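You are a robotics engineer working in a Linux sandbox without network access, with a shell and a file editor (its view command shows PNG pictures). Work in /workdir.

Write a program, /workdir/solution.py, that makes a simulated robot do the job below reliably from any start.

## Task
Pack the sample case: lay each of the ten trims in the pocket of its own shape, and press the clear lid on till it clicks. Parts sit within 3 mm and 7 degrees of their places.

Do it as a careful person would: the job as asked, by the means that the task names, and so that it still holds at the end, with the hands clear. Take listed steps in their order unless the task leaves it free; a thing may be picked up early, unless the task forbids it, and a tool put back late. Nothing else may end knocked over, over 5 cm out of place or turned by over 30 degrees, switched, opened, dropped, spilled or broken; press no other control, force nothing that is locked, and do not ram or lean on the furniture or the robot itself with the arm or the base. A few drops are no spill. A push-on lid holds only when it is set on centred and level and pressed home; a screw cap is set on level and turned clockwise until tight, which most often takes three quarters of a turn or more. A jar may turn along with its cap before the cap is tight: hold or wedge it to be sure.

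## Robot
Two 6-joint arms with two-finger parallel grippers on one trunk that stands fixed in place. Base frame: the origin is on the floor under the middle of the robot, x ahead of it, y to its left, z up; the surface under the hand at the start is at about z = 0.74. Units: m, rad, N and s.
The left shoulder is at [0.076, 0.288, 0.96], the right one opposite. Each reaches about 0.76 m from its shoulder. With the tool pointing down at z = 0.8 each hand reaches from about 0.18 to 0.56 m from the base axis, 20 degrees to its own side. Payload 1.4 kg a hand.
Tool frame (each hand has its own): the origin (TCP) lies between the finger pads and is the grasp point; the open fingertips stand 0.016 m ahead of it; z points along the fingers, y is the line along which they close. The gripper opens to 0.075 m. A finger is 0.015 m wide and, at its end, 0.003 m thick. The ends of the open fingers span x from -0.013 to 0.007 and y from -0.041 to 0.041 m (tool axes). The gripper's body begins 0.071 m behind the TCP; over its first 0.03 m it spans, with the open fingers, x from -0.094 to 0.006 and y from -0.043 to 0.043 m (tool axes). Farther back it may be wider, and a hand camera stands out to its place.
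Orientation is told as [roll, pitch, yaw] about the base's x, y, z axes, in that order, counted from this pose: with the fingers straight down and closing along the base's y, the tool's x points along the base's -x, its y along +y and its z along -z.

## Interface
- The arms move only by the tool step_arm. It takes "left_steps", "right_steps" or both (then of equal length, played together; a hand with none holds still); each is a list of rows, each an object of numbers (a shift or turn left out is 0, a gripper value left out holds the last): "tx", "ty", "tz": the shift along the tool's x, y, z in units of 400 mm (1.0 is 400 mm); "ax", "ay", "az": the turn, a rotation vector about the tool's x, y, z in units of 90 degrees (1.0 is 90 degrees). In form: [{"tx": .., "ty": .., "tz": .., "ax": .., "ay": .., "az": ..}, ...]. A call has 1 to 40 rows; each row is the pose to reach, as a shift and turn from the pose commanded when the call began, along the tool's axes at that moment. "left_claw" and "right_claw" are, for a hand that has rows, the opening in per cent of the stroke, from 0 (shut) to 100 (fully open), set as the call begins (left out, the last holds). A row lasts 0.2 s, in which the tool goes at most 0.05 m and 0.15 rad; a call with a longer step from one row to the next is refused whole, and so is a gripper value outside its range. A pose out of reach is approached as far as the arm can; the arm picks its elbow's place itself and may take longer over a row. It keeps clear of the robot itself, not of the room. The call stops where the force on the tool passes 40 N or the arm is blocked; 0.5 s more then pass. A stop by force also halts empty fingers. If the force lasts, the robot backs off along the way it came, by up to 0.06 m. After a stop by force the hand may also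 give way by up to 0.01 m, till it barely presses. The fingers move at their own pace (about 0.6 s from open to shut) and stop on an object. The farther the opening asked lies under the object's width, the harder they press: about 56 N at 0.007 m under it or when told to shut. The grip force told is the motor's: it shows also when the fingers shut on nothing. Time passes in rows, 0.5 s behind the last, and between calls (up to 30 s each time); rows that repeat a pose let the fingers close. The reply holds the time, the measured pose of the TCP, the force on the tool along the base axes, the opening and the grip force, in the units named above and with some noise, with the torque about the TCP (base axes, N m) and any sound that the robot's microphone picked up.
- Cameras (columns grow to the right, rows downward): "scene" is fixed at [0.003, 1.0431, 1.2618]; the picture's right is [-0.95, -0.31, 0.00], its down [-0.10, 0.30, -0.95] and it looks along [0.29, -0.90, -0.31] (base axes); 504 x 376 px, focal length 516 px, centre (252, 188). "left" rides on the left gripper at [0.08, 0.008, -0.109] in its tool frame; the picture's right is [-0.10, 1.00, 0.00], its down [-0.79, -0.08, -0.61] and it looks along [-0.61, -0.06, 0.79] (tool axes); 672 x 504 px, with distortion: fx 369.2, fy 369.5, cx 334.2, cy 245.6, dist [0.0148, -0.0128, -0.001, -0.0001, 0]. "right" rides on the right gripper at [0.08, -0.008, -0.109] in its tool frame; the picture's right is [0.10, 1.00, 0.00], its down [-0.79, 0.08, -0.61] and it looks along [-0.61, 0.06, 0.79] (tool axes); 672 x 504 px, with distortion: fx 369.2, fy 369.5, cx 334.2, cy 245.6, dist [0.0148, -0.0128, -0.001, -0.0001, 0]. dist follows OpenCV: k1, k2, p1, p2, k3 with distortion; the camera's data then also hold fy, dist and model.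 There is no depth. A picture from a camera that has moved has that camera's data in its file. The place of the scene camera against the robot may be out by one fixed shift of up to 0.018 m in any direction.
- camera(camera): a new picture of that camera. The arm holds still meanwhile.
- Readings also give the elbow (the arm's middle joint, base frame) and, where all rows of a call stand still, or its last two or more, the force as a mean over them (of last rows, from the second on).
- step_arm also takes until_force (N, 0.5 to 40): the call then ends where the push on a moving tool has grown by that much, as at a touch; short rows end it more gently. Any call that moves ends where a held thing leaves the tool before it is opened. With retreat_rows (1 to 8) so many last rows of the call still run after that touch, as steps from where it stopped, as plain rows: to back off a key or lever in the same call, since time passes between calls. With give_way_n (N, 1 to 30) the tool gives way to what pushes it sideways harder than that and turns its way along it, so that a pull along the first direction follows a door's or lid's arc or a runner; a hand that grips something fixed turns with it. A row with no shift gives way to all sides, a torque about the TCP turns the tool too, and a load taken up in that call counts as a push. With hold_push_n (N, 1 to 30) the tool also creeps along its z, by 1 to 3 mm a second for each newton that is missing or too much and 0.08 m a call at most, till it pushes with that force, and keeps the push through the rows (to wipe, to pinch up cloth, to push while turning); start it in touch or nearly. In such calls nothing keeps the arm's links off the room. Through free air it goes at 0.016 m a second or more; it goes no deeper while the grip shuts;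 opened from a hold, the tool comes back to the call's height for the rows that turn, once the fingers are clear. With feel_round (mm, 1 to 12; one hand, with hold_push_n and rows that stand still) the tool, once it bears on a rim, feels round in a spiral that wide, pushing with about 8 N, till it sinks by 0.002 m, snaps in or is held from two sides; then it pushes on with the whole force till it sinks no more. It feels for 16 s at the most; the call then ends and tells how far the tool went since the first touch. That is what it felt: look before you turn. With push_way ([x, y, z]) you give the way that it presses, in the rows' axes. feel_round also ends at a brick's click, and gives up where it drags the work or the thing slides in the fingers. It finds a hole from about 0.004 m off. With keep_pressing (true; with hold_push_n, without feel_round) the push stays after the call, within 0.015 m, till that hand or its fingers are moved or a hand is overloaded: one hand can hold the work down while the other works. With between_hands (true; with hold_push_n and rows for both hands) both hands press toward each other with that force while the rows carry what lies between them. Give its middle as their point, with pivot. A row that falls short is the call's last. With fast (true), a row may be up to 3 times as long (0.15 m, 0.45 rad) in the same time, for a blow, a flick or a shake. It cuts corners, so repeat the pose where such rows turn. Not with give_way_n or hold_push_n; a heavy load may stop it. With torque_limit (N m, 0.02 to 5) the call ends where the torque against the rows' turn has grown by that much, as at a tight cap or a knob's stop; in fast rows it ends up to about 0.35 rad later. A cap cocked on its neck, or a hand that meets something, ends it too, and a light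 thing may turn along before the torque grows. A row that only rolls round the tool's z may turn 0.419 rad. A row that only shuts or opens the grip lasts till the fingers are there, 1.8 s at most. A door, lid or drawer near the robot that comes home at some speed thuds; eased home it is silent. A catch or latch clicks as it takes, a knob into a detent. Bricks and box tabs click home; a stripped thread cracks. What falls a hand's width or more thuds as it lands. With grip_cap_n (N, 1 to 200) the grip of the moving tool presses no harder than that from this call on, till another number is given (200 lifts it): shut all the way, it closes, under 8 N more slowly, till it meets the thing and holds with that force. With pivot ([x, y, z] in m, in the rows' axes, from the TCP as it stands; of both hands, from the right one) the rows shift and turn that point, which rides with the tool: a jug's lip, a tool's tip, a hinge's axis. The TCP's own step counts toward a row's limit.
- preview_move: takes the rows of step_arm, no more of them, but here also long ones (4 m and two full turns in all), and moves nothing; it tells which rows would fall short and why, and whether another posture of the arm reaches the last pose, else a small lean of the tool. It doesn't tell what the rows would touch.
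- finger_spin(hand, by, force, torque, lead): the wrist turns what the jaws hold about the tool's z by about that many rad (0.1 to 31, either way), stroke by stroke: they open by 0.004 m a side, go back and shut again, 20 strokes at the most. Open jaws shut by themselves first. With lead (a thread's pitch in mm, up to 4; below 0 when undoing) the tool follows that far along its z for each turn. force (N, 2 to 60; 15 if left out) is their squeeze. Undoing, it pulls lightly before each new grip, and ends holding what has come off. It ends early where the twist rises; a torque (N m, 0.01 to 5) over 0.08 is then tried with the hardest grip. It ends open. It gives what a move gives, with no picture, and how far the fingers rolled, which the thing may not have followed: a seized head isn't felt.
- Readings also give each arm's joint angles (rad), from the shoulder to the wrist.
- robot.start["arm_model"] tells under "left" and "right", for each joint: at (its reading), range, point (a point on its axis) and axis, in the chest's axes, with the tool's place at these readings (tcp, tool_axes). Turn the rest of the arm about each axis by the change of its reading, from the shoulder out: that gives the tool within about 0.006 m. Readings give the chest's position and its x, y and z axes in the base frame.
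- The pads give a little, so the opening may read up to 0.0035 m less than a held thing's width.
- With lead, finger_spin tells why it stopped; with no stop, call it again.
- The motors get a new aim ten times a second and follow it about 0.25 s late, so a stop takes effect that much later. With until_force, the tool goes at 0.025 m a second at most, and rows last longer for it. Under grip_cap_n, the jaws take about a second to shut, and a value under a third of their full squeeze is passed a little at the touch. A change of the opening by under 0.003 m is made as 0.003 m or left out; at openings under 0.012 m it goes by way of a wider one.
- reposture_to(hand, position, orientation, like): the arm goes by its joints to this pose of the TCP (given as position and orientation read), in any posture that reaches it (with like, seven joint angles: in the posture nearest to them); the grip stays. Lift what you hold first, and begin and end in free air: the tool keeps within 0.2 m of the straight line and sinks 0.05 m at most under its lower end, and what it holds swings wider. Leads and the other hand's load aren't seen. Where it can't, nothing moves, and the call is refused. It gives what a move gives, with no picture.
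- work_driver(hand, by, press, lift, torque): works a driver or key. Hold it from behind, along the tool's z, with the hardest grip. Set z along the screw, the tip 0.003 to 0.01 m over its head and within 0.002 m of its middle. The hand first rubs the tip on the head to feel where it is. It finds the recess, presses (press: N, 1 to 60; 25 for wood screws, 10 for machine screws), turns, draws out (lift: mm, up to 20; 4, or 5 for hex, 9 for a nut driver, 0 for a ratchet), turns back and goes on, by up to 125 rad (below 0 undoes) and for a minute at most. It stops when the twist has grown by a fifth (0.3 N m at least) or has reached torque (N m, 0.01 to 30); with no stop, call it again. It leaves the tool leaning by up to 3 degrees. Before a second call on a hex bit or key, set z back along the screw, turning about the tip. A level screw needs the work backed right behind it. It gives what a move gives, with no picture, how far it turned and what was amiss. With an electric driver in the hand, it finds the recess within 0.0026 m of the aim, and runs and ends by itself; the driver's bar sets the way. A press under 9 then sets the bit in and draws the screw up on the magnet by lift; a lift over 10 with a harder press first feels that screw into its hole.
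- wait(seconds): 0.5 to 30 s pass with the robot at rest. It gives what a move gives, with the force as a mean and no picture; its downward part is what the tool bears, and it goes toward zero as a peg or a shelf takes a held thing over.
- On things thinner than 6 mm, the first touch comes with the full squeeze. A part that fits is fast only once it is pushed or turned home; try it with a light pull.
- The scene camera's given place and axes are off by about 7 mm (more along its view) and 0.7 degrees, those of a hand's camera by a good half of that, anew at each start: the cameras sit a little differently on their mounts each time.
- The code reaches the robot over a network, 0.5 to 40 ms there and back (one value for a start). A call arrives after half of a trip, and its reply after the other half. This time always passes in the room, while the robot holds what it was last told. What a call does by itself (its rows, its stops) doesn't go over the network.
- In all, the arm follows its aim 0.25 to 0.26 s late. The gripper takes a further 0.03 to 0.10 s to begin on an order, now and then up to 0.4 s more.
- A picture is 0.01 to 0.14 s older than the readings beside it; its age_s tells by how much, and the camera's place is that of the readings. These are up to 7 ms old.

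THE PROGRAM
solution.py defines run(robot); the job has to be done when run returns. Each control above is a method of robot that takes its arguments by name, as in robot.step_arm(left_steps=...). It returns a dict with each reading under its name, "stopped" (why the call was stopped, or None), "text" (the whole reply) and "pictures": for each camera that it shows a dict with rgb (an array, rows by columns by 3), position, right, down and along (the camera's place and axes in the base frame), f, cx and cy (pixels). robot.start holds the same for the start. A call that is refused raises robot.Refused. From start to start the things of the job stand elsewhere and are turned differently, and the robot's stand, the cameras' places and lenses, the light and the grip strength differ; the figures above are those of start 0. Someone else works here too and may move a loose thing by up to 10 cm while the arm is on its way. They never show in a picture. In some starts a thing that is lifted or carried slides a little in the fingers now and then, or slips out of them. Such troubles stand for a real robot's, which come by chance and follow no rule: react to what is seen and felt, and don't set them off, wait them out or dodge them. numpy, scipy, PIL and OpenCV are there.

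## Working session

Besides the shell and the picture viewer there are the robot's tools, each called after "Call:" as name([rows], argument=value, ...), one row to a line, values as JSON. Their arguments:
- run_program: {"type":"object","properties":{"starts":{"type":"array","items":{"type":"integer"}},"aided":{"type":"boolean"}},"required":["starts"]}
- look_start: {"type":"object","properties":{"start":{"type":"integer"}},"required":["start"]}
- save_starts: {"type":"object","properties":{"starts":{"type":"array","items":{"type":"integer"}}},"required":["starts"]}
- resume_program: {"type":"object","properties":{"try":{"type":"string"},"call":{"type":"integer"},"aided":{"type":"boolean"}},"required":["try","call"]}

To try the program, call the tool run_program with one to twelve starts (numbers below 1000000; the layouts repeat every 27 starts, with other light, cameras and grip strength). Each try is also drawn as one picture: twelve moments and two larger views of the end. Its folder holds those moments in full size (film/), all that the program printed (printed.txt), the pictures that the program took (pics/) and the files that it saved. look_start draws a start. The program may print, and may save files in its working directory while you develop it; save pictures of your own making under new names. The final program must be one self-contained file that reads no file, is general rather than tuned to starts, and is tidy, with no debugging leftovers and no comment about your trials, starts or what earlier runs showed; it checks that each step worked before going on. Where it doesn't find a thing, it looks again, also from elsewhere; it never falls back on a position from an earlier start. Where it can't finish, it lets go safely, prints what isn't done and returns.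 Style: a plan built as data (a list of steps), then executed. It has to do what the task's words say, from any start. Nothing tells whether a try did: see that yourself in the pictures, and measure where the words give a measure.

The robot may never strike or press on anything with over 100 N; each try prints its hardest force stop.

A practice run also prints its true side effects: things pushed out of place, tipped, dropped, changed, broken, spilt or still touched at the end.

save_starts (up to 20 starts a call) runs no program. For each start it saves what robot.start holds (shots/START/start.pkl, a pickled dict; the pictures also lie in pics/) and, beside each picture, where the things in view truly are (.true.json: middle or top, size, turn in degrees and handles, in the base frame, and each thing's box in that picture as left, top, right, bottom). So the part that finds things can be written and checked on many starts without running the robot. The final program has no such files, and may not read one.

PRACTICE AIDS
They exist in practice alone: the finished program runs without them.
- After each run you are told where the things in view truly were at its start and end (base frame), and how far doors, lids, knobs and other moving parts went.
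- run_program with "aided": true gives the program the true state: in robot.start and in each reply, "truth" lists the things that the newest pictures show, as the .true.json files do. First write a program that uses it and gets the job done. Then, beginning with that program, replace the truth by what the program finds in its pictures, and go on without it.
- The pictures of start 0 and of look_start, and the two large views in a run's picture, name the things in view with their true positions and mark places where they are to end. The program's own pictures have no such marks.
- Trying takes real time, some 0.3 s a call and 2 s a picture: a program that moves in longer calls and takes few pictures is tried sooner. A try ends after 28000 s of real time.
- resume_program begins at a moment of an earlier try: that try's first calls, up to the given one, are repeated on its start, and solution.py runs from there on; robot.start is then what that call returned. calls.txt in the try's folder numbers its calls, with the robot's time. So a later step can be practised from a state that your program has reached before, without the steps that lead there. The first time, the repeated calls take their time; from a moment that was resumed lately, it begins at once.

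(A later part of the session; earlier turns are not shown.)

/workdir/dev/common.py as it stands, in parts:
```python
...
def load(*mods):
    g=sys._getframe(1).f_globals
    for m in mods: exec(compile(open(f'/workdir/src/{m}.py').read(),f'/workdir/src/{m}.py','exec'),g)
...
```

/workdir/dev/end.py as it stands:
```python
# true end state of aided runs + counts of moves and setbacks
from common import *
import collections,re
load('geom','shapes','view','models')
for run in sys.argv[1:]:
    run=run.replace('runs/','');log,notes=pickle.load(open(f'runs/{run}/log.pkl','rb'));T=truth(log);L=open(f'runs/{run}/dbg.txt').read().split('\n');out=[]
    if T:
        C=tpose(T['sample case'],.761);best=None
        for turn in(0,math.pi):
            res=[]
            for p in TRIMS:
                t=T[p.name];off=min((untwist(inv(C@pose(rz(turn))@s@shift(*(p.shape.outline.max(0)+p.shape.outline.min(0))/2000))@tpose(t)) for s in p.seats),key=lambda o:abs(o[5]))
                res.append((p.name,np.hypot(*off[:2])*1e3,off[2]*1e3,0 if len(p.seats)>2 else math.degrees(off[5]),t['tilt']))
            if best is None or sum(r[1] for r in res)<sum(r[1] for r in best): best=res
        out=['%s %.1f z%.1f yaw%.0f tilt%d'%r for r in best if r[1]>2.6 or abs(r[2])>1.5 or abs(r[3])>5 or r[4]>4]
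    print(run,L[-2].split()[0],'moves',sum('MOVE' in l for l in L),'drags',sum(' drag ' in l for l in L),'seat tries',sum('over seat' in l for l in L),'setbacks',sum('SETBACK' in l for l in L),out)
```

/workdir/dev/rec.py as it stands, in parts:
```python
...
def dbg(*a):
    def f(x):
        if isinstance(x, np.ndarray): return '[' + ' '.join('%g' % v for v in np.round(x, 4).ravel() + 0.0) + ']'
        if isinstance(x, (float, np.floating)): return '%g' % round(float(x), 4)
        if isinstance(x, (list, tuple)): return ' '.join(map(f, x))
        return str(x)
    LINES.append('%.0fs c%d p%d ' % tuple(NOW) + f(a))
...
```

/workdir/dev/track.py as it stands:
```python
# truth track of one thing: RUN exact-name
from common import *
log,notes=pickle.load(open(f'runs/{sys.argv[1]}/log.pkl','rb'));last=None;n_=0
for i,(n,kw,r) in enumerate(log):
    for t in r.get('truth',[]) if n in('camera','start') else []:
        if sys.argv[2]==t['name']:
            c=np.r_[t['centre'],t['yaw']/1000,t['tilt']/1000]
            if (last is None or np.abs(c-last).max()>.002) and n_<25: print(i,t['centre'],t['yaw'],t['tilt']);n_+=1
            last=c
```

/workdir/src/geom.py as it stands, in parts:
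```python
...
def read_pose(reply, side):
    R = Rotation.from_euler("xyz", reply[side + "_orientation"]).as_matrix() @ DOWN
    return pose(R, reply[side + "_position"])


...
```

Call:
run_program(starts=[90,119,124,130,132,110,113,115,117], aided=true)

```text
start 90: the program ran to its end; ended at 843 s after 597 calls; force stops 0; side effects: none; picture: runs/037_start90/film.png
truly, at the start (base frame, m): sample case middle [0.343, 0.08, 0.75], turned -88.0 degrees; strap buckle middle [0.531, 0.288, 0.746], turned 78.0 degrees; round ring middle [0.211, 0.043, 0.745], turned -51.0 degrees; wedge cord lock middle [0.518, -0.153, 0.746], turned 15.0 degrees; strap slider middle [0.664, 0.18, 0.745], turned -52.0 degrees; triangle ring middle [0.308, -0.156, 0.745], turned 167.0 degrees; oval cord lock middle [0.274, 0.254, 0.746], turned 17.0 degrees; strap hook middle [0.665, 0.101, 0.745], turned 136.0 degrees; half-round ring middle [0.393, 0.365, 0.745], turned -80.0 degrees; ladder lock middle [0.637, -0.13, 0.745], turned 151.0 degrees; bell cord end middle [0.34, 0.298, 0.747], turned -104.0 degrees; sample case lid middle [0.502, 0.09, 0.764], turned -90.0 degrees; green toggle button middle [0.276, 0.449, 0.759], turned -90.0 degrees; yellow toggle button middle [0.324, 0.449, 0.759], turned -90.0 degrees; red toggle button middle [0.276, 0.401, 0.759], turned -90.0 degrees; toggle spring middle [0.28, 0.536, 0.753], turned -90.0 degrees
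truly, at the end (base frame, m): sample case middle [0.344, 0.08, 0.75], turned -88.0 degrees; strap buckle middle [0.372, 0.182, 0.762], turned -89.0 degrees; round ring middle [0.373, 0.13, 0.761], turned -72.0 degrees; wedge cord lock middle [0.375, 0.081, 0.762], turned -88.0 degrees; strap slider middle [0.376, 0.031, 0.761], turned -88.0 degrees; triangle ring middle [0.379, -0.018, 0.761], turned -89.0 degrees; oval cord lock middle [0.309, 0.18, 0.762], turned -89.0 degrees; strap hook middle [0.31, 0.129, 0.761], turned -89.0 degrees; half-round ring middle [0.312, 0.078, 0.761], turned -89.0 degrees; ladder lock middle [0.315, 0.029, 0.761], turned -88.0 degrees; bell cord end middle [0.315, -0.021, 0.763], turned -89.0 degrees; sample case lid middle [0.344, 0.08, 0.776], turned 92.0 degrees; green toggle button middle [0.276, 0.449, 0.759], turned -90.0 degrees; yellow toggle button middle [0.324, 0.449, 0.759], turned -90.0 degrees; red toggle button middle [0.276, 0.401, 0.759], turned -90.0 degrees; small thumb nut middle [0.258, -0.465, 0.747], turned -90.0 degrees
lay the strap slider in its pocket: the strap hook is not where it was
the case is packed and closed

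start 119: the program ran to its end; ended at 1468 s after 1038 calls; force stops 1, the hardest at 40 N; side effects: none; picture: runs/037_start119/film.png
truly, at the start (base frame, m): sample case middle [0.419, -0.008, 0.75], turned -89.0 degrees; strap buckle middle [0.554, 0.209, 0.746], turned 141.0 degrees; round ring middle [0.547, -0.255, 0.745], turned -117.0 degrees; wedge cord lock middle [0.42, -0.185, 0.746], turned -156.0 degrees; strap slider middle [0.709, 0.067, 0.745], turned 95.0 degrees; triangle ring middle [0.358, -0.2, 0.745], turned -74.0 degrees; oval cord lock middle [0.512, 0.327, 0.746], turned 109.0 degrees; strap hook middle [0.61, -0.21, 0.745], turned 152.0 degrees; half-round ring middle [0.346, 0.21, 0.745], turned -86.0 degrees; ladder lock middle [0.732, -0.222, 0.745], turned -24.0 degrees; bell cord end middle [0.754, 0.084, 0.747], turned 64.0 degrees; sample case lid middle [0.588, -0.014, 0.764], turned -87.0 degrees; toggle spring middle [0.38, 0.472, 0.753], turned -90.0 degrees; toggle spring middle [0.38, 0.436, 0.753], turned -90.0 degrees; toggle spring middle [0.38, 0.508, 0.753], turned -90.0 degrees; spring holder middle [0.38, 0.49, 0.744], turned -90.0 degrees
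truly, at the end (base frame, m): sample case middle [0.419, -0.008, 0.75], turned -89.0 degrees; strap buckle middle [0.448, 0.093, 0.762], turned -89.0 degrees; round ring middle [0.449, 0.042, 0.761], turned 71.0 degrees; wedge cord lock middle [0.449, -0.009, 0.762], turned -89.0 degrees; strap slider middle [0.449, -0.058, 0.761], turned 91.0 degrees; triangle ring middle [0.451, -0.108, 0.761], turned -89.0 degrees; oval cord lock middle [0.385, 0.091, 0.762], turned 91.0 degrees; strap hook middle [0.385, 0.042, 0.761], turned -89.0 degrees; half-round ring middle [0.387, -0.01, 0.761], turned -89.0 degrees; ladder lock middle [0.389, -0.058, 0.761], turned -89.0 degrees; bell cord end middle [0.739, 0.08, 0.752], turned 111.0 degrees; sample case lid middle [0.588, -0.014, 0.764], turned -87.0 degrees; rotor middle [0.358, -0.501, 0.747], turned -70.0 degrees; small thumb nut middle [0.358, -0.565, 0.747], turned -90.0 degrees; spring holder middle [0.38, 0.49, 0.744], turned -90.0 degrees; green toggle button middle [0.376, 0.349, 0.759], turned -90.0 degrees
lay the half-round ring in its pocket: the half-round ring was not gripped
lay the strap buckle in its pocket: the lid is not where it was
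lay the strap hook in its pocket: the strap hook is not where it was
lay the strap slider in its pocket: the bell cord end is not where it was
lay the strap slider in its pocket: the lid is not where it was
lay the bell cord end in its pocket: the bell cord end did not follow the fingertips
lay the bell cord end in its pocket: stopped in row 11 (left hand): the force on the tool passed its limit at 40 N (the readings are from after the stop); the commanded pose is now the measured one
lay the bell cord end in its pocket: the bell cord end was not found
press the lid on: not every trim is in its pocket
lay the bell cord end in its pocket: the bell cord end was not found
press the lid on: not every trim is in its pocket
lay the bell cord end in its pocket: the bell cord end was not found
press the lid on: not every trim is in its pocket
lay the bell cord end in its pocket: the bell cord end was not found
press the lid on: not every trim is in its pocket
not done: bell cord end, lid

start 124: the program ran to its end; ended at 988 s after 686 calls; force stops 0; side effects: none; picture: runs/037_start124/film.png
truly, at the start (base frame, m): sample case middle [0.314, 0.172, 0.75], turned -93.0 degrees; strap buckle middle [0.545, 0.342, 0.746], turned 24.0 degrees; round ring middle [0.215, -0.043, 0.745], turned 95.0 degrees; wedge cord lock middle [0.421, -0.103, 0.746], turned 114.0 degrees; strap slider middle [0.635, -0.038, 0.745], turned -19.0 degrees; triangle ring middle [0.327, -0.015, 0.745], turned 131.0 degrees; oval cord lock middle [0.621, 0.174, 0.746], turned 24.0 degrees; strap hook middle [0.485, -0.082, 0.745], turned 100.0 degrees; half-round ring middle [0.473, 0.349, 0.745], turned 159.0 degrees; ladder lock middle [0.699, -0.015, 0.745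], turned -111.0 degrees; bell cord end middle [0.41, 0.36, 0.747], turned -106.0 degrees; sample case lid middle [0.506, 0.133, 0.764], turned -90.0 degrees; separator base middle [0.395, -0.405, 0.779], turned -90.0 degrees; battery middle [0.375, -0.57, 0.765], turned -90.0 degrees; battery middle [0.375, -0.628, 0.765], turned -90.0 degrees; catch cup middle [0.28, -0.6, 0.758], turned -90.0 degrees
truly, at the end (base frame, m): sample case middle [0.314, 0.172, 0.75], turned -93.0 degrees; strap buckle middle [0.349, 0.272, 0.762], turned -93.0 degrees; round ring middle [0.348, 0.221, 0.761], turned 86.0 degrees; wedge cord lock middle [0.344, 0.171, 0.762], turned -93.0 degrees; strap slider middle [0.341, 0.121, 0.761], turned -92.0 degrees; triangle ring middle [0.342, 0.072, 0.761], turned -93.0 degrees; oval cord lock middle [0.289, 0.275, 0.762], turned 87.0 degrees; strap hook middle [0.284, 0.225, 0.761], turned -93.0 degrees; half-round ring middle [0.282, 0.174, 0.761], turned -93.0 degrees; ladder lock middle [0.281, 0.123, 0.761], turned -94.0 degrees; bell cord end middle [0.277, 0.074, 0.763], turned -93.0 degrees; sample case lid middle [0.314, 0.172, 0.776], turned 87.0 degrees; catch cup middle [0.28, -0.6, 0.758], turned -90.0 degrees; battery middle [0.375, -0.57, 0.765], turned -90.0 degrees; separator base middle [0.395, -0.405, 0.779], turned -90.0 degrees; battery middle [0.375, -0.628, 0.765], turned -90.0 degrees
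the case is packed and closed

start 130: the program ran to its end; ended at 1205 s after 772 calls; force stops 0; side effects: none; picture: runs/037_start130/film.png
truly, at the start (base frame, m): sample case middle [0.36, -0.02, 0.75], turned -97.0 degrees; strap buckle middle [0.436, 0.168, 0.746], turned -53.0 degrees; round ring middle [0.717, -0.095, 0.745], turned 140.0 degrees; wedge cord lock middle [0.711, -0.176, 0.746], turned -121.0 degrees; strap slider middle [0.7, 0.082, 0.745], turned 75.0 degrees; triangle ring middle [0.377, -0.205, 0.745], turned 164.0 degrees; oval cord lock middle [0.515, 0.276, 0.746], turned 171.0 degrees; strap hook middle [0.311, -0.302, 0.745], turned -132.0 degrees; half-round ring middle [0.538, 0.135, 0.745], turned -27.0 degrees; ladder lock middle [0.665, -0.326, 0.745], turned 74.0 degrees; bell cord end middle [0.283, 0.161, 0.747], turned 126.0 degrees; sample case lid middle [0.536, -0.121, 0.764], turned -91.0 degrees; red toggle button middle [0.326, 0.251, 0.759], turned -90.0 degrees; blue toggle button middle [0.374, 0.251, 0.759], turned -90.0 degrees; button holder middle [0.35, 0.275, 0.745], turned -90.0 degrees; green toggle button middle [0.326, 0.299, 0.759], turned -90.0 degrees
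truly, at the end (base frame, m): sample case middle [0.36, -0.02, 0.75], turned -97.0 degrees; strap buckle middle [0.403, 0.074, 0.762], turned -98.0 degrees; round ring middle [0.397, 0.025, 0.761], turned -87.0 degrees; wedge cord lock middle [0.39, -0.024, 0.762], turned -98.0 degrees; strap slider middle [0.385, -0.073, 0.761], turned -97.0 degrees; triangle ring middle [0.378, -0.124, 0.761], turned -97.0 degrees; oval cord lock middle [0.341, 0.082, 0.762], turned -96.0 degrees; strap hook middle [0.334, 0.034, 0.761], turned -97.0 degrees; half-round ring middle [0.33, -0.014, 0.761], turned -97.0 degrees; ladder lock middle [0.323, -0.066, 0.761], turned -98.0 degrees; bell cord end middle [0.317, -0.116, 0.763], turned -97.0 degrees; sample case lid middle [0.36, -0.02, 0.776], turned -98.0 degrees; floor disc middle [0.302, -0.473, 0.745], turned -90.0 degrees; rotor middle [0.308, -0.551, 0.747], turned -70.0 degrees; drum hood middle [0.335, -0.387, 0.75], turned -90.0 degrees; spring holder middle [0.33, 0.44, 0.744], turned -90.0 degrees
lay the bell cord end in its pocket: stopped in row 1 (right hand): the held thing left the tool; the commanded pose is now the measured one
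lay the wedge cord lock in its pocket: the wedge cord lock is not where it was
lay the wedge cord lock in its pocket: the wedge cord lock cannot be reached
press the lid on: not every trim is in its pocket
the case is packed and closed

start 132: the program ran to its end; ended at 959 s after 660 calls; force stops 0; side effects: none; picture: runs/037_start132/film.png
truly, at the start (base frame, m): sample case middle [0.406, 0.109, 0.75], turned -85.0 degrees; strap buckle middle [0.414, 0.291, 0.746], turned 67.0 degrees; round ring middle [0.256, 0.14, 0.745], turned 139.0 degrees; wedge cord lock middle [0.491, -0.093, 0.746], turned 110.0 degrees; strap slider middle [0.699, 0.303, 0.745], turned 121.0 degrees; triangle ring middle [0.279, -0.015, 0.745], turned 33.0 degrees; oval cord lock middle [0.398, 0.37, 0.746], turned 69.0 degrees; strap hook middle [0.713, -0.008, 0.745], turned -17.0 degrees; half-round ring middle [0.509, 0.381, 0.745], turned 25.0 degrees; ladder lock middle [0.562, -0.098, 0.745], turned 61.0 degrees; bell cord end middle [0.347, 0.312, 0.747], turned 168.0 degrees; sample case lid middle [0.702, 0.167, 0.764], turned 13.0 degrees; drum hood middle [0.335, -0.187, 0.75], turned -90.0 degrees; baffle ring middle [0.43, -0.21, 0.749], turned -90.0 degrees; floor disc middle [0.302, -0.273, 0.745], turned -90.0 degrees; separator drum middle [0.521, -0.208, 0.776], turned -140.0 degrees
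truly, at the end (base frame, m): sample case middle [0.406, 0.109, 0.75], turned -85.0 degrees; strap buckle middle [0.429, 0.212, 0.762], turned -85.0 degrees; round ring middle [0.433, 0.162, 0.761], turned 89.0 degrees; wedge cord lock middle [0.437, 0.112, 0.762], turned -86.0 degrees; strap slider middle [0.44, 0.062, 0.761], turned 95.0 degrees; triangle ring middle [0.447, 0.012, 0.761], turned -85.0 degrees; oval cord lock middle [0.367, 0.207, 0.762], turned -85.0 degrees; strap hook middle [0.369, 0.156, 0.761], turned -86.0 degrees; half-round ring middle [0.375, 0.108, 0.761], turned -85.0 degrees; ladder lock middle [0.378, 0.057, 0.761], turned -86.0 degrees; bell cord end middle [0.383, 0.006, 0.763], turned -86.0 degrees; sample case lid middle [0.406, 0.109, 0.776], turned -85.0 degrees; green toggle button middle [0.326, 0.499, 0.759], turned -90.0 degrees; red toggle button middle [0.326, 0.451, 0.759], turned -90.0 degrees; yellow toggle button middle [0.374, 0.499, 0.759], turned -90.0 degrees; blue toggle button middle [0.374, 0.451, 0.759], turned -90.0 degrees
lay the wedge cord lock in its pocket: the wedge cord lock is not where it was
the case is packed and closed

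start 110: the program ran to its end; ended at 736 s after 545 calls; force stops 0; side effects: none; picture: runs/037_start110/film.png
truly, at the start (base frame, m): sample case middle [0.38, 0.14, 0.75], turned -90.0 degrees; strap buckle middle [0.256, 0.159, 0.746], turned -26.0 degrees; round ring middle [0.38, -0.052, 0.745], turned -114.0 degrees; wedge cord lock middle [0.316, -0.08, 0.746], turned -179.0 degrees; strap slider middle [0.508, 0.375, 0.745], turned -8.0 degrees; triangle ring middle [0.256, 0.003, 0.745], turned -60.0 degrees; oval cord lock middle [0.383, 0.352, 0.746], turned 124.0 degrees; strap hook middle [0.664, -0.07, 0.745], turned -113.0 degrees; half-round ring middle [0.452, 0.452, 0.745], turned 115.0 degrees; ladder lock middle [0.601, -0.026, 0.745], turned -172.0 degrees; bell cord end middle [0.624, 0.346, 0.747], turned 107.0 degrees; sample case lid middle [0.557, 0.178, 0.764], turned -84.0 degrees; drum hood middle [0.335, -0.187, 0.75], turned -90.0 degrees; red toggle button middle [0.326, 0.451, 0.759], turned -90.0 degrees; blue toggle button middle [0.374, 0.451, 0.759], turned -90.0 degrees; button holder middle [0.35, 0.475, 0.745], turned -90.0 degrees
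truly, at the end (base frame, m): sample case middle [0.38, 0.14, 0.75], turned -90.0 degrees; strap buckle middle [0.41, 0.24, 0.762], turned -90.0 degrees; round ring middle [0.41, 0.189, 0.761], turned -76.0 degrees; wedge cord lock middle [0.41, 0.14, 0.762], turned -92.0 degrees; strap slider middle [0.411, 0.09, 0.761], turned 90.0 degrees; triangle ring middle [0.412, 0.039, 0.761], turned -90.0 degrees; oval cord lock middle [0.349, 0.239, 0.762], turned 90.0 degrees; strap hook middle [0.348, 0.191, 0.761], turned -90.0 degrees; half-round ring middle [0.349, 0.14, 0.761], turned -90.0 degrees; ladder lock middle [0.349, 0.09, 0.761], turned -90.0 degrees; bell cord end middle [0.349, 0.04, 0.763], turned -90.0 degrees; sample case lid middle [0.38, 0.14, 0.776], turned 90.0 degrees; green toggle button middle [0.326, 0.499, 0.759], turned -90.0 degrees; red toggle button middle [0.326, 0.451, 0.759], turned -90.0 degrees; yellow toggle button middle [0.374, 0.499, 0.759], turned -90.0 degrees; blue toggle button middle [0.374, 0.451, 0.759], turned -90.0 degrees
lay the wedge cord lock in its pocket: the wedge cord lock is not where it was
the case is packed and closed

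start 113: the program ran to its end; ended at 845 s after 591 calls; force stops 0; side effects: none; picture: runs/037_start113/film.png
truly, at the start (base frame, m): sample case middle [0.302, 0.05, 0.75], turned -90.0 degrees; strap buckle middle [0.347, 0.263, 0.746], turned 177.0 degrees; round ring middle [0.197, -0.194, 0.745], turned -162.0 degrees; wedge cord lock middle [0.257, -0.143, 0.746], turned 31.0 degrees; strap slider middle [0.504, 0.271, 0.745], turned -33.0 degrees; triangle ring middle [0.396, -0.165, 0.745], turned 15.0 degrees; oval cord lock middle [0.423, 0.293, 0.746], turned 107.0 degrees; strap hook middle [0.62, -0.241, 0.745], turned -139.0 degrees; half-round ring middle [0.411, 0.192, 0.745], turned 93.0 degrees; ladder lock middle [0.543, -0.106, 0.745], turned -129.0 degrees; bell cord end middle [0.64, 0.27, 0.747], turned 144.0 degrees; sample case lid middle [0.595, 0.043, 0.764], turned -160.0 degrees; blue toggle button middle [0.324, 0.351, 0.759], turned -90.0 degrees; red toggle button middle [0.276, 0.351, 0.759], turned -90.0 degrees; drum hood middle [0.285, -0.287, 0.75], turned -90.0 degrees; button holder middle [0.3, 0.375, 0.745], turned -90.0 degrees
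truly, at the end (base frame, m): sample case middle [0.302, 0.05, 0.75], turned -90.0 degrees; strap buckle middle [0.333, 0.152, 0.762], turned -89.0 degrees; round ring middle [0.332, 0.101, 0.761], turned 3.0 degrees; wedge cord lock middle [0.332, 0.051, 0.762], turned -90.0 degrees; strap slider middle [0.332, 0.0, 0.761], turned -90.0 degrees; triangle ring middle [0.334, -0.05, 0.761], turned -90.0 degrees; oval cord lock middle [0.271, 0.151, 0.762], turned 90.0 degrees; strap hook middle [0.271, 0.1, 0.761], turned -91.0 degrees; half-round ring middle [0.27, 0.051, 0.761], turned -90.0 degrees; ladder lock middle [0.273, 0.001, 0.761], turned -90.0 degrees; bell cord end middle [0.27, -0.05, 0.763], turned -90.0 degrees; sample case lid middle [0.302, 0.05, 0.776], turned 90.0 degrees; green toggle button middle [0.276, 0.399, 0.759], turned -90.0 degrees; spring holder middle [0.28, 0.54, 0.744], turned -90.0 degrees; separator base middle [0.395, -0.505, 0.779], turned -90.0 degrees; red toggle button middle [0.276, 0.351, 0.759], turned -90.0 degrees
the case is packed and closed

start 115: the program ran to its end; ended at 963 s after 671 calls; force stops 0; side effects: none; picture: runs/037_start115/film.png
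truly, at the start (base frame, m): sample case middle [0.406, -0.023, 0.75], turned -84.0 degrees; strap buckle middle [0.575, 0.179, 0.746], turned 69.0 degrees; round ring middle [0.7, -0.26, 0.745], turned -73.0 degrees; wedge cord lock middle [0.54, -0.247, 0.746], turned 63.0 degrees; strap slider middle [0.659, -0.192, 0.745], turned 86.0 degrees; triangle ring middle [0.359, -0.202, 0.745], turned -79.0 degrees; oval cord lock middle [0.591, 0.267, 0.746], turned 93.0 degrees; strap hook middle [0.551, -0.095, 0.745], turned 80.0 degrees; half-round ring middle [0.557, 0.043, 0.745], turned 2.0 degrees; ladder lock middle [0.437, -0.216, 0.745], turned -11.0 degrees; bell cord end middle [0.407, 0.217, 0.747], turned -33.0 degrees; sample case lid middle [0.749, 0.087, 0.764], turned -96.0 degrees; toggle spring middle [0.38, 0.436, 0.753], turned -90.0 degrees; toggle spring middle [0.38, 0.472, 0.753], turned -90.0 degrees; toggle spring middle [0.38, 0.508, 0.753], turned -90.0 degrees; green toggle button middle [0.376, 0.349, 0.759], turned -90.0 degrees
truly, at the end (base frame, m): sample case middle [0.406, -0.023, 0.75], turned -84.0 degrees; strap buckle middle [0.427, 0.08, 0.762], turned -84.0 degrees; round ring middle [0.43, 0.03, 0.761], turned -60.0 degrees; wedge cord lock middle [0.436, -0.02, 0.762], turned -84.0 degrees; strap slider middle [0.442, -0.07, 0.761], turned 96.0 degrees; triangle ring middle [0.449, -0.119, 0.761], turned -84.0 degrees; oval cord lock middle [0.364, 0.072, 0.762], turned 96.0 degrees; strap hook middle [0.369, 0.024, 0.761], turned -84.0 degrees; half-round ring middle [0.374, -0.026, 0.761], turned -84.0 degrees; ladder lock middle [0.382, -0.075, 0.761], turned -84.0 degrees; bell cord end middle [0.385, -0.126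, 0.763], turned -84.0 degrees; sample case lid middle [0.406, -0.023, 0.776], turned -84.0 degrees; rotor middle [0.358, -0.501, 0.747], turned -70.0 degrees; small thumb nut middle [0.358, -0.565, 0.747], turned -90.0 degrees; floor disc middle [0.352, -0.423, 0.745], turned -90.0 degrees; toggle spring middle [0.38, 0.472, 0.753], turned -90.0 degrees
lay the bell cord end in its pocket: stopped in row 13 (left hand): the held thing left the tool; the commanded pose is now the measured one
the case is packed and closed

start 117: the program ran to its end; ended at 811 s after 579 calls; force stops 0; side effects: none; picture: runs/037_start117/film.png
truly, at the start (base frame, m): sample case middle [0.343, 0.08, 0.75], turned -88.0 degrees; strap buckle middle [0.531, 0.288, 0.746], turned 78.0 degrees; round ring middle [0.211, 0.043, 0.745], turned -51.0 degrees; wedge cord lock middle [0.518, -0.153, 0.746], turned 15.0 degrees; strap slider middle [0.664, 0.18, 0.745], turned -52.0 degrees; triangle ring middle [0.308, -0.156, 0.745], turned 167.0 degrees; oval cord lock middle [0.274, 0.254, 0.746], turned 17.0 degrees; strap hook middle [0.665, 0.101, 0.745], turned 136.0 degrees; half-round ring middle [0.393, 0.365, 0.745], turned -80.0 degrees; ladder lock middle [0.637, -0.13, 0.745], turned 151.0 degrees; bell cord end middle [0.34, 0.298, 0.747], turned -104.0 degrees; sample case lid middle [0.502, 0.09, 0.764], turned -90.0 degrees; drum hood middle [0.285, -0.237, 0.75], turned -90.0 degrees; baffle ring middle [0.38, -0.26, 0.749], turned -90.0 degrees; separator drum middle [0.471, -0.258, 0.776], turned -140.0 degrees; blue toggle button middle [0.324, 0.401, 0.759], turned -90.0 degrees
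truly, at the end (base frame, m): sample case middle [0.343, 0.08, 0.75], turned -88.0 degrees; strap buckle middle [0.371, 0.181, 0.762], turned -88.0 degrees; round ring middle [0.374, 0.13, 0.761], turned -80.0 degrees; wedge cord lock middle [0.374, 0.082, 0.762], turned -88.0 degrees; strap slider middle [0.376, 0.032, 0.761], turned -88.0 degrees; triangle ring middle [0.378, -0.02, 0.761], turned -88.0 degrees; strap hook middle [0.31, 0.13, 0.761], turned -88.0 degrees; half-round ring middle [0.312, 0.079, 0.761], turned -88.0 degrees; ladder lock middle [0.314, 0.031, 0.761], turned -88.0 degrees; bell cord end middle [0.315, -0.02, 0.763], turned -89.0 degrees; sample case lid middle [0.343, 0.08, 0.776], turned 92.0 degrees; green toggle button middle [0.276, 0.449, 0.759], turned -90.0 degrees; yellow toggle button middle [0.324, 0.449, 0.759], turned -90.0 degrees; red toggle button middle [0.276, 0.401, 0.759], turned -90.0 degrees; blue toggle button middle [0.324, 0.401, 0.759], turned -90.0 degrees; spring holder middle [0.28, 0.59, 0.744], turned -90.0 degrees
the case is packed and closed
```

```bash
cd /workdir && export PYTHONPATH=$PYTHONPATH:dev; cp -r src src_037; python dev/end.py runs/037_start*; python dev/track.py 037_start119 "bell cord end"; python dev/track.py 037_start117 "oval cord lock" | tail -3; grep -n "MOVE bell" -A14 runs/037_start119/dbg.txt | cut -c1-200 | head -60
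```

```text
037_start110 725s moves 15 drags 0 seat tries 13 setbacks 1 []
037_start113 834s moves 14 drags 0 seat tries 14 setbacks 0 []
037_start115 952s moves 17 drags 0 seat tries 14 setbacks 1 []
037_start117 801s moves 14 drags 0 seat tries 14 setbacks 0 []
037_start119 1459s moves 21 drags 6 seat tries 11 setbacks 7 ['bell cord end 396.9 z-17.0 yaw-160 tilt90']
037_start124 978s moves 18 drags 3 seat tries 17 setbacks 0 []
037_start130 1194s moves 19 drags 3 seat tries 11 setbacks 2 []
037_start132 949s moves 19 drags 2 seat tries 12 setbacks 1 []
037_start90 833s moves 15 drags 0 seat tries 17 setbacks 1 []
0 [0.754, 0.084, 0.747] 64.0 0
619 [0.752, 0.085, 0.747] 65.0 0
639 [0.739, 0.08, 0.752] 111.0 90
108 [0.307, 0.18, 0.817] -87.0 1
111 [0.309, 0.179, 0.777] -88.0 1
114 [0.31, 0.18, 0.763] -88.0 1
278:877s c597 p119 MOVE bell cord end left 51 drag 3.7116
279-888s c600 p119   sync True [-2 3 -10 -3 1 -2]
280-898s c605 p120   refit bell cord end 0.96 0.96 1 [-7.4 -2.2 -0.4 0.6 -0.9 6.6]
281-902s c607 p120   landed [-1.5 2.2 -2.5] dq [1 -3 8 6 2 1] lag [5 32 -20 -23 11 13]
282-902s c608 p121   refit bell cord end 0.95 0.95 0.69 [0.7 0.3 -0.8 0.7 -2.1 -13.9]
283-907s c612 p121   landed [-0.9 0.7 -1.8] dq [0 1 1 5 -2 -3] lag [5 31 -19 -27 13 16]
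284-914s c619 p122 found bell cord end 0.8108 [0.7415 0.0839 0.7394] 65 0.0024
285-914s c619 p122   dragged [-0.0029 0 0.0004] [-0.0145 0.0044 0]
286-914s c619 p122 SETBACK the bell cord end did not follow the fingertips
287-914s c619 p122 FAILED lay the bell cord end in its pocket the bell cord end did not follow the fingertips
288:915s c621 p122 MOVE bell cord end left 56 drag 4.0033
289-922s c624 p123   refit bell cord end 0.77 0.77 1 [1.3 3.2 -1.7 1.2 -1.5 10.6]
290-927s c626 p123   landed [-2.2 1.3 -4.2] dq [2 -1 13 -2 -2 1] lag [-8 32 -28 -18 15 13]
291-927s c627 p124   refit bell cord end 0.8 0.68 1 [1.5 -2 -1.6 0 -2.9 0.3]
292-932s c631 p124   landed [0.3 -0.6 1.9] dq [-1 -3 -1 2 2 -3] lag [-6 34 -25 -21 12 16]
293-934s c633 p124 SETBACK stopped in row 11 (left hand): the force on the tool passed its limit at 40 N (the readings are from after the stop); the commanded pose is now the measured one
294-934s c633 p124 FAILED lay the bell cord end in its pocket stopped in row 11 (left hand): the force on the tool passed its limit at 40 N (the readings are from after the stop); the commanded pose i
295-937s c636 p124   sync True [1 -2 1 -4 1 0]
296-950s c642 p125   sync True [0 4 -7 -2 0 2]
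297-971s c656 p128   sync True [1 4 -13 0 -2 0]
298-998s c683 p136   sync True [-2 2 -6 -1 0 2]
299-1025s c711 p144 FAILED lay the bell cord end in its pocket the bell cord end was not found
300-1032s c714 p144   sync True [0 2 10 -1 0 2]
301-1039s c719 p145   case 0.98 288 [-0.1 6 0.1 1 -5.3 -0.1]
302-1042s c722 p146   case 0.98 304 [0.7 -1.8 0.9 -0.2 1.9 -3.4]
```

```bash
cd /workdir && export PYTHONPATH=$PYTHONPATH:dev && cat > dev/drags.py <<'E'
# outcome of all drags in some runs
from common import *
import re
for r in sys.argv[1:]:
    L=open(r+'/dbg.txt').read().split('\n')
    log=None
    for i,l in enumerate(L):
        m=re.search(r'c(\d+) p\d+ MOVE (.*) (left|right) (\d+) drag',l)
        if m:
            if log is None: log=pickle.load(open(r+'/log.pkl','rb'))[0]
            j=next((k for k in range(i+1,len(L)) if 'MOVE' in L[k] or 'FAILED' in L[k]),len(L)-1)
            c0=int(m[1]);c1=int(re.search(r' c(\d+)',L[j])[1]) if L[j] else len(log)-1
            d=[x for x in L[i:j] if 'dragged' in x]; sb=[x.split('SETBACK')[1][:40] for x in L[i:j] if 'SETBACK' in x]
            ts=[t for n,kw,rep in log[c0:c1+1] for t in rep.get('truth',[]) if t['name']==m[2]]
            F=max([np.linalg.norm(rep[m[3]+'_contact_force']) for n,kw,rep in log[c0:c1+1] if n=='step_arm']+[0])
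            land=[x for x in L[i:j] if 'landed' in x]
            a,b=np.array(ts[0]['centre']),np.array(ts[-1]['centre'])
            print(r[5:],m[2][:10],m[4],'r%.3f'%np.hypot(a[0]-.06,abs(a[1])-.3),'moved %.0f'%(1e3*np.linalg.norm((b-a)[:2])),'of %.0f'%(1e3*np.linalg.norm(np.array(re.findall(r'\[(.*?)\]',d[0])[-1].split(),float))) if d else '','tilt',ts[-1]['tilt'],'F%.0f'%F,re.search(r'\[.*?\]',land[-1])[0] if land else '',*sb)
E
python dev/drags.py runs/03[1-7]_start*
```

```text
031_start11 strap slid 46 r0.690 moved 6 of 20 tilt 0 F6 [0 0.1 1.7]
031_start11 bell cord  56 r0.727 moved 1 of 15 tilt 0 F8 [-1.2 0.3 0.3]  the bell cord end did not follow the fi
031_start11 bell cord  51 r0.726 moved 13 of 15 tilt 0 F8 [-1.4 0.2 0.8]
031_start11 bell cord  51 r0.713 moved 14 of 15 tilt 0 F8 [0.2 -0.6 0.6]
031_start11 bell cord  51 r0.699 moved 13 of 15 tilt 0 F7 [-0.7 0.2 0.9]
031_start24 strap hook 51 r0.715 moved 20 of 23 tilt 0 F8 [-1.2 -0.2 -1.6]
031_start24 strap hook 51 r0.709 moved 25 of 25 tilt 0 F7 [-0.7 -1.1 0.7]
031_start31 wedge cord 46 r0.674 moved 9 of 21 tilt 0 F8 [-0.8 0.1 0.5]
031_start31 wedge cord 40 r0.667 moved 10 of 21 tilt 0 F7 [-1.1 0.1 0.3]
031_start31 wedge cord 40 r0.659 moved 15 of 21 tilt 0 F6 [0.3 -0.9 0.4]
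031_start42 strap hook 56 r0.697 moved 19 of 22 tilt 0 F7 [0.1 0.2 1.2]
031_start43 ladder loc 51 r0.700 moved 18 of 25 tilt 0 F7 [-0.5 0.5 0.7]
031_start49 round ring 46 r0.688 moved 16 of 19 tilt 0 F6 [-1 0.3 -1.5]
031_start49 round ring 40 r0.673 moved 18 of 19 tilt 0 F7 [-0.8 -0.8 -3.3]
033_start69 bell cord  56 r0.662 moved 8 of 15 tilt 0 F7 [-0.4 -0.3 1.2]
033_start69 bell cord  56 r0.654 moved 10 of 15 tilt 0 F7 [0.7 0.5 0.4]
033_start69 bell cord  51 r0.644 moved 7 of 15 tilt 0 F7 [-0.3 0.6 0.1]
033_start69 bell cord  56 r0.637 moved 9 of 15 tilt 0 F6 [-1.2 0.1 -0.3]
033_start69 bell cord  51 r0.628 moved 8 of 15 tilt 0 F6 [-1.4 -0.1 -0.4]
033_start69 bell cord  46 r0.620 moved 0 of 15 tilt 0 F6 [0.2 -0.2 0.5]  the bell cord end did not follow the fi
033_start69 bell cord  56 r0.620 moved 9 of 15 tilt 0 F5 [-0.9 -0.4 0.7]
033_start69 bell cord  51 r0.611 moved 9 of 15 tilt 0 F7 [0.4 0.6 0]
033_start69 bell cord  32 r0.602 moved 10 of 12 tilt 0 F6 [1.3 -0.9 1.5]
033_start69 bell cord  32 r0.592 moved 9 of 15 tilt 0 F5 [0.9 -0.9 1.2]
033_start69 bell cord  32 r0.583 moved 8 of 15 tilt 0 F4 [0 -0.2 0.5]
033_start69 strap hook 56 r0.697 moved 18 of 22 tilt 0 F7 [-2 1.1 -1.7]
033_start69 strap hook 51 r0.679 moved 17 of 22 tilt 0 F7 [0.7 0.5 0.6]
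033_start75 wedge cord 32 r0.519 moved 0  tilt 5 F1 [-0.7 -0.3 -1.7]  the wedge cord lock is not where it was
033_start75 wedge cord 32 r0.519 moved 0  tilt 5 F2 [-0.8 1.7 0.3]  the wedge cord lock is not where it was
033_start75 wedge cord 32 r0.519 moved 0  tilt 5 F3 [-0.7 0.8 -0.5]  the wedge cord lock is not where it was
033_start75 wedge cord 32 r0.519 moved 2  tilt 0 F3 [-1.3 0.1 -0.9]  the wedge cord lock is not where it was
033_start75 wedge cord 32 r0.521 moved 0  tilt 0 F4 [-0.3 0.5 -0.4]  the wedge cord lock is not where it was
033_start75 wedge cord 32 r0.521 moved 0  tilt 0 F4 [0 -0.6 -0.1]  the wedge cord lock is not where it was
033_start75 wedge cord 32 r0.521 moved 0  tilt 0 F3 [0 1.2 0]  the wedge cord lock is not where it was
033_start75 wedge cord 32 r0.521 moved 0  tilt 0 F3 [-0.3 -0.4 -0.2]  the wedge cord lock is not where it was
033_start75 wedge cord 32 r0.521 moved 0  tilt 0 F4 [-0.1 -0.3 -0.3]  the wedge cord lock is not where it was
033_start75 wedge cord 32 r0.521 moved 0  tilt 0 F3 [-0.2 0.2 -0.2]  the wedge cord lock is not where it was
033_start75 wedge cord 32 r0.521 moved 0  tilt 0 F5 [0 0 -0.4]  the wedge cord lock is not where it was
033_start75 wedge cord 32 r0.521 moved 0  tilt 0 F4 [0.6 0.4 0.1]  the wedge cord lock is not where it was
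033_start75 wedge cord 32 r0.521 moved 0  tilt 0 F3 [-0.1 -0.3 0.5]  the wedge cord lock is not where it was
033_start75 wedge cord 32 r0.521 moved 16 of 21 tilt 0 F3 [0.8 -0.1 1]
033_start75 wedge cord 40 r0.509 moved 12 of 21 tilt 0 F4 [0 0 0.5]
034_start60 wedge cord 20 r0.461 moved 14 of 17 tilt 0 F5 [-0.8 0.9 0.9]
034_start60 wedge cord 32 r0.448 moved 12 of 18 tilt 0 F4 [-0.4 -0.2 0]
034_start60 wedge cord 20 r0.436 moved 13 of 17 tilt 0 F5 [-0.2 -0.3 0.3]
034_start60 wedge cord 20 r0.423 moved 13 of 17 tilt 0 F4 [0.1 -0.3 0]
034_start60 wedge cord 20 r0.411 moved 11 of 13 tilt 0 F3 [-0.3 0.3 0.3]
034_start60 wedge cord 20 r0.399 moved 14 of 14 tilt 0 F3 [0.1 0.8 0]
034_start60 wedge cord 20 r0.386 moved 13 of 14 tilt 0 F4 [-0.7 0.8 -0.3]
034_start60 wedge cord 20 r0.373 moved 15 of 14 tilt 0 F3 [-1.4 -0.4 -0.6]
034_start60 wedge cord 32 r0.358 moved 17 of 22 tilt 0 F5 [0.1 0.7 1.7]
034_start60 wedge cord 20 r0.356 moved 19 of 22 tilt 0 F6 [0.2 0.2 0.5]
034_start60 wedge cord 20 r0.352 moved 18 of 22 tilt 0 F3 [0.6 0.7 0.5]
034_start60 wedge cord 20 r0.348 moved 19 of 22 tilt 0 F5 [0.3 0.9 0.4]
034_start60 wedge cord 20 r0.349 moved 21 of 22 tilt 0 F5 [0.5 -0.1 0.5]
034_start60 wedge cord 20 r0.351 moved 21 of 22 tilt 0 F5 [0.5 -0.1 0.5]
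034_start60 wedge cord 20 r0.354 moved 22 of 22 tilt 0 F4 [0.7 -1.5 0.5]
034_start60 wedge cord 20 r0.359 moved 21 of 22 tilt 0 F5 [0.6 0.4 0.6]
034_start60 wedge cord 20 r0.364 moved 16 of 18 tilt 0 F4 [-0.7 0.5 0.6]
034_start60 wedge cord 20 r0.348 moved 18 of 21 tilt 0 F4 [-0.2 -0.1 0.5]
034_start60 wedge cord 20 r0.347 moved 11 of 16 tilt 0 F3 [-0.2 -0.4 0.7]
034_start60 wedge cord 20 r0.341 moved 17 of 19 tilt 0 F4 [0.1 0.1 0.3]
034_start60 wedge cord 20 r0.324 moved 21 of 21 tilt 0 F3 [0.6 0 0.4]
034_start60 wedge cord 20 r0.326 moved 22 of 19 tilt 0 F4 [-0.4 0.1 0.4]
034_start60 wedge cord 20 r0.306 moved 19 of 19 tilt 0 F4 [0.1 0 0.7]
034_start60 wedge cord 46 r0.300 moved 22 of 19 tilt 0 F4 [-0.5 0.3 0.2]
034_start77 strap hook 46 r0.661 moved 9 of 25 tilt 0 F8 [-0.2 -0.4 0.1]  the strap hook did not follow the finge
034_start77 strap hook 56 r0.702 moved 27 of 22 tilt 0 F7 [-0.7 -0.1 -1.2]
035_start104 strap hook 51 r0.661 moved 26 of 25 tilt 0 F6 [-1.5 -3.4 -2.5]
035_start104 strap hook 40 r0.638 moved 17 of 23 tilt 0 F4 [-1 -0.1 -0.6]
035_start104 strap hook 46 r0.625 moved 27 of 26 tilt 0 F7 [-1.1 0.1 -0.7]
035_start82 oval cord  20 r0.243 moved 14 of 17 tilt 0 F5 [-0.3 -1.1 0.3]
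035_start85 wedge cord 46 r0.674 moved 12 of 19 tilt 0 F7 [0.8 0.4 0.8]
035_start85 wedge cord 40 r0.662 moved 14 of 15 tilt 0 F6 [1.5 -1 2.3]
035_start92 strap slid 46 r0.690 moved 17 of 20 tilt 0 F7 [2.7 -0.6 4.9]
035_start92 strap slid 46 r0.675 moved 0  tilt 0 F6 [-0.2 0.9 -0.2]  the bell cord end is not where it was
035_start92 strap slid 46 r0.675 moved 17 of 21 tilt 0 F6 [-1.2 1.9 -1.8]
035_start92 strap slid 40 r0.659 moved 19 of 21 tilt 0 F6 [-1 -0.9 0.1]
035_start94 oval cord  32 r0.556 moved 9 of 11 tilt 0 F5 [-0.3 -0.5 1.3]
035_start94 oval cord  32 r0.548 moved 9 of 11 tilt 0 F4 [-0.4 -1.1 1.1]
037_start119 strap slid 46 r0.690 moved 0  tilt 0 F2   the bell cord end is not where it was
037_start119 strap slid 46 r0.690 moved 16 of 20 tilt 0 F6 [-0.3 1.6 -1.2]
037_start119 strap slid 40 r0.676 moved 14 of 20 tilt 0 F6 [-0.4 -0.9 0.9]
037_start119 strap slid 40 r0.669 moved 17 of 18 tilt 0 F6 [-2.1 0.4 -2.6]
037_start119 bell cord  51 r0.727 moved 2 of 15 tilt 0 F8 [-0.9 0.7 -1.8]  the bell cord end did not follow the fi
037_start119 bell cord  56 r0.725 moved 13  tilt 89 F8 [0.3 -0.6 1.9]  stopped in row 11 (left hand): the forc
037_start124 ladder loc 51 r0.700 moved 18 of 25 tilt 0 F8 [0 0.8 1]
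037_start124 ladder loc 46 r0.682 moved 19 of 26 tilt 0 F8 [0.6 -0.1 0.8]
037_start124 ladder loc 40 r0.663 moved 21 of 26 tilt 0 F5 [0.4 0.8 1.3]
037_start130 wedge cord 40 r0.663 moved 89  tilt 0 F5 [2.2 -0.4 4.4]  the wedge cord lock is not where it was
037_start130 round ring 46 r0.688 moved 16 of 19 tilt 0 F7 [-2.4 -1.1 -2.8]
037_start130 round ring 40 r0.672 moved 17 of 19 tilt 0 F6 [-1.9 -0.8 -3.5]
037_start132 strap hook 51 r0.715 moved 19 of 23 tilt 0 F8 [-1.6 0.3 -0.7]
037_start132 strap hook 51 r0.697 moved 21 of 23 tilt 0 F7 [-1.7 1.9 0.5]
```

```bash
cd /workdir && cat src/shapes.py
```

```text
# ------------------------------------------------------- the things' shapes
# Outlines are in millimetres and run anticlockwise.


def rounded(corners, radius):
    corners = np.array(corners, float)
    points = []
    for i, (b, r) in enumerate(zip(corners, np.broadcast_to(radius, len(corners)))):
        u, v = corners[i - 1] - b, corners[(i + 1) % len(corners)] - b
        u, v = u / np.linalg.norm(u), v / np.linalg.norm(v)
        half = math.acos(u @ v) / 2
        centre = b + (u + v) / np.linalg.norm(u + v) * r / math.sin(half)
        spoke = b + u * r / math.tan(half) - centre
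        sweep = math.pi - 2 * half
        points += [centre + rz(a)[:2, :2] @ spoke for a in np.linspace(0, sweep, 2 + int(sweep / 0.45))]
    return np.array(points)


def mirrored(right_half, radius):
    return rounded(list(right_half) + [(-x, y) for x, y in right_half[::-1] if x], radius)


def slot(x, y, w, h, radius=0.8):
    return mirrored([(w / 2, -h / 2), (w / 2, h / 2)], radius) + (x, y)


def arc(x, y, r, start, end, n):
    a = np.radians(np.linspace(start, end, n))
    return np.c_[x + r * np.cos(a), y + r * np.sin(a)]


def ellipse(x, y, w, h):
    return arc(0, 0, 0.5, 0, 350, 36) * (w, h) + (x, y)


def arch(r, foot, corner):
    return np.r_[arc(0, -3, r, 0, 180, 19), arc(corner - r, foot + corner, corner, 180, 270, 5),
                 arc(r - corner, foot + corner, corner, 270, 360, 5)]


def hook_outline():
    return np.r_[arc(0, 13, 10, -66.4, 246.4, 31), [(-4, -12)], arc(-14, -14, 2, 90, 180, 5),
                 arc(-14, -22, 2, 180, 270, 5), arc(14, -22, 2, 270, 360, 5), arc(14, -14, 2, 0, 90, 5), [(4, -12)]]


@dataclass
class Shape:
    name: str
    pocket: tuple       # its place on the insert
    height: float
    tint: tuple         # against the insert's: log brightness, red over green, blue over green
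    outline: np.ndarray
    holes: list
    grips: tuple        # direction of the closing line in degrees, and a point on it
    turns: tuple = (0,)     # the turns in degrees that leave it the same
    alike: tuple = ()       # and those that leave it nearly the same


TRIM_SHAPES = [
    Shape("strap buckle", (-100, 31), 12, (-1.1, 0.0, 0.07), mirrored([(15, -24), (17, -8), (17, 6), (12, 24)], 2),
          [slot(0, -18.5, 23, 4), slot(0, 18.5, 18, 4), slot(11.25, -0.5, 4.5, 13, 1.5), slot(-11.25, -0.5, 4.5, 13, 1.5)],
          ((0, (0, -1)), (90, (0, 0)))),
    Shape("round ring", (-50, 31), 10, (-0.47, -0.86, 0.04), ellipse(0, 0, 34, 34), [ellipse(0, 0, 22, 22)],
          tuple((turn, (0, 0)) for turn in range(0, 180, 15)), tuple(range(0, 360, 15))),
    Shape("wedge cord lock", (0, 31), 13, (-0.52, -0.43, 0.67), mirrored([(13.5, -18), (7, 18)], 3),
          [ellipse(0, -6, 10, 10), slot(0, 9, 5, 8)], ((90, (0, 0)), (10.2, (0, -13.2)), (169.8, (0, -13.2)))),
    Shape("strap slider", (50, 31), 10, (0.19, -0.04, 0.06), slot(0, 0, 33, 24, 3),
          [slot(0, 5, 25, 6), slot(0, -5, 25, 6)], ((90, (0, 0)), (0, (0, 0))), (0, 180)),
    Shape("triangle ring", (100, 31), 10, (-0.26, 0.14, -0.98), mirrored([(20, -14), (0, 22)], 4.5),
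          [mirrored([(11.55, -9), (0, 11.8)], 1.5)], ((90, (0, 1.6)), (29, (-3.1, -3.6)), (151, (3.1, -3.6))),
          alike=(119, 241)),
    Shape("oval cord lock", (-100, -31), 13, (-0.67, 1.06, -0.03), ellipse(0, 0, 32, 19),
          [ellipse(6.5, 0, 6.5, 6.5), ellipse(-6.5, 0, 6.5, 6.5)], ((90, (0, 0)), (0, (0, 0))), (0, 180)),
    Shape("strap hook", (-50, -31), 10, (-0.36, 0.39, 0.73), hook_outline(), [slot(0, -18, 25, 5), ellipse(0, 13, 11, 11)],
          ((90, (0, -0.5)), (0, (0, -1)))),
    Shape("half-round ring", (0, -31), 10, (-0.47, 0.56, -0.76), arch(17, -14, 2), [arch(12, -9, 1.5)],
          ((90, (0, 0)), (0, (0, -6)))),
    Shape("ladder lock", (50, -31), 10, (-0.15, -0.04, 0.12), mirrored([(16.5, -19), (16.5, 12), (8, 21)], 2),
          [slot(0, y, 25, 5) for y in (-12.5, -3.5, 5.5)], ((0, (0, 0)), (90, (0, 1)))),
    Shape("bell cord end", (100, -31), 14, (-0.61, -0.84, -0.46), mirrored([(10, -12), (9, 2), (4.5, 12)], 2),
          [ellipse(0, 5, 5, 5)], ((0, (0, -4)), (90, (0, 0)))),
]
HANDLE_SHAPE = Shape("lid", (0, 0), 48, (-0.97, -0.05, 0.17), slot(0, 0, 70, 16, 3), [], ((90, (0, 0)),), (0, 180))
```

```bash
cd /workdir && export PYTHONPATH=$PYTHONPATH:dev && cat > dev/slips.py <<'E'
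# where slipped things ended
from common import *
import re
for r in sys.argv[1:]:
    if not os.path.exists(r+'/dbg.txt'): continue
    L=open(r+'/dbg.txt').read().split('\n');log=None
    for i,l in enumerate(L):
        if 'SETBACK' in l and 'left the tool' in l:
            if log is None: log=pickle.load(open(r+'/log.pkl','rb'))[0]
            mv=[x for x in L[:i] if 'MOVE' in x][-1]
            name=re.search(r'MOVE (.*) (left|right)',mv);side=name[2];name=name[1].replace('lid','sample case lid') if name[1]=='lid' else name[1]
            c=int(re.search(r' c(\d+)',l)[1])
            ts=[t for n,kw,rep in log[c+1:] if n=='camera' for t in rep.get('truth',[]) if t['name']==name]
            print(r[5:],mv.split('MOVE')[1][:45],'tool',np.round(log[c][2][side+'_position'],3),'->',(ts[0]['centre'],ts[0]['tilt']) if ts else None,log[c][2].get('heard'))
E
python dev/slips.py runs/0[123]*_start*
```

```text
017_start0  bell cord end right -12 0 firm direct 0.1949 tool [ 0.292 -0.109  0.8  ] -> ([0.296, -0.109, 0.766], 13) None
017_start0  strap hook right 0 90 firm direct 0.0002 tool [0.295 0.04  0.795] -> ([0.298, 0.04, 0.761], 0) None
018_start11  triangle ring right 0 90 firm direct 0.0036 tool [ 0.349 -0.207  0.788] -> ([0.359, -0.204, 0.745], 0) None
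018_start11  strap slider left 20 90 firm direct 0.8614 tool [ 0.445 -0.05   0.808] -> ([0.462, -0.028, 0.766], 0) None
030_start36  strap buckle left 10 90 firm direct 0.4469 tool [0.495 0.258 0.836] -> ([0.488, 0.264, 0.746], 0) thud
030_start36  wedge cord lock right 10 90 firm direct 0.26 tool [0.376 0.076 0.788] -> ([0.374, 0.081, 0.762], 0) None
031_start11  ladder lock right 51 120 loose relay 5.9226 tool [ 0.714 -0.222  0.794] -> ([0.729, -0.223, 0.745], 0) None
031_start11  strap slider left 51 135 loose relay 7.0439 tool [ 0.423 -0.231  0.78 ] -> ([0.46, -0.245, 0.745], 0) None
031_start11  lid left 41 105 loose relay 6.3843 tool [0.58  0.014 0.851] -> ([0.592, 0.001, 0.764], 0) None
031_start39  wedge cord lock left -24 150 loose relay 4.5 tool [0.34  0.286 0.768] -> ([0.348, 0.288, 0.746], 0) None
031_start43  oval cord lock left 35 90 firm relay 4.1262 tool [0.613 0.176 0.788] -> ([0.619, 0.175, 0.746], 0) None
034_start80  strap buckle left 0 0 firm direct 0 tool [0.406 0.134 0.819] -> ([0.394, 0.124, 0.767], 0) None
034_start80  oval cord lock left 0 90 firm direct 0.0001 tool [0.337 0.112 0.802] -> ([0.337, 0.116, 0.762], 0) None
037_start115  bell cord end left -12 0 firm direct 0.768 tool [ 0.383 -0.12   0.803] -> ([0.384, -0.127, 0.765], 13) None
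037_start130  bell cord end right 0 90 firm direct 0.5986 tool [0.271 0.174 0.814] -> ([0.28, 0.16, 0.747], 0) None
```

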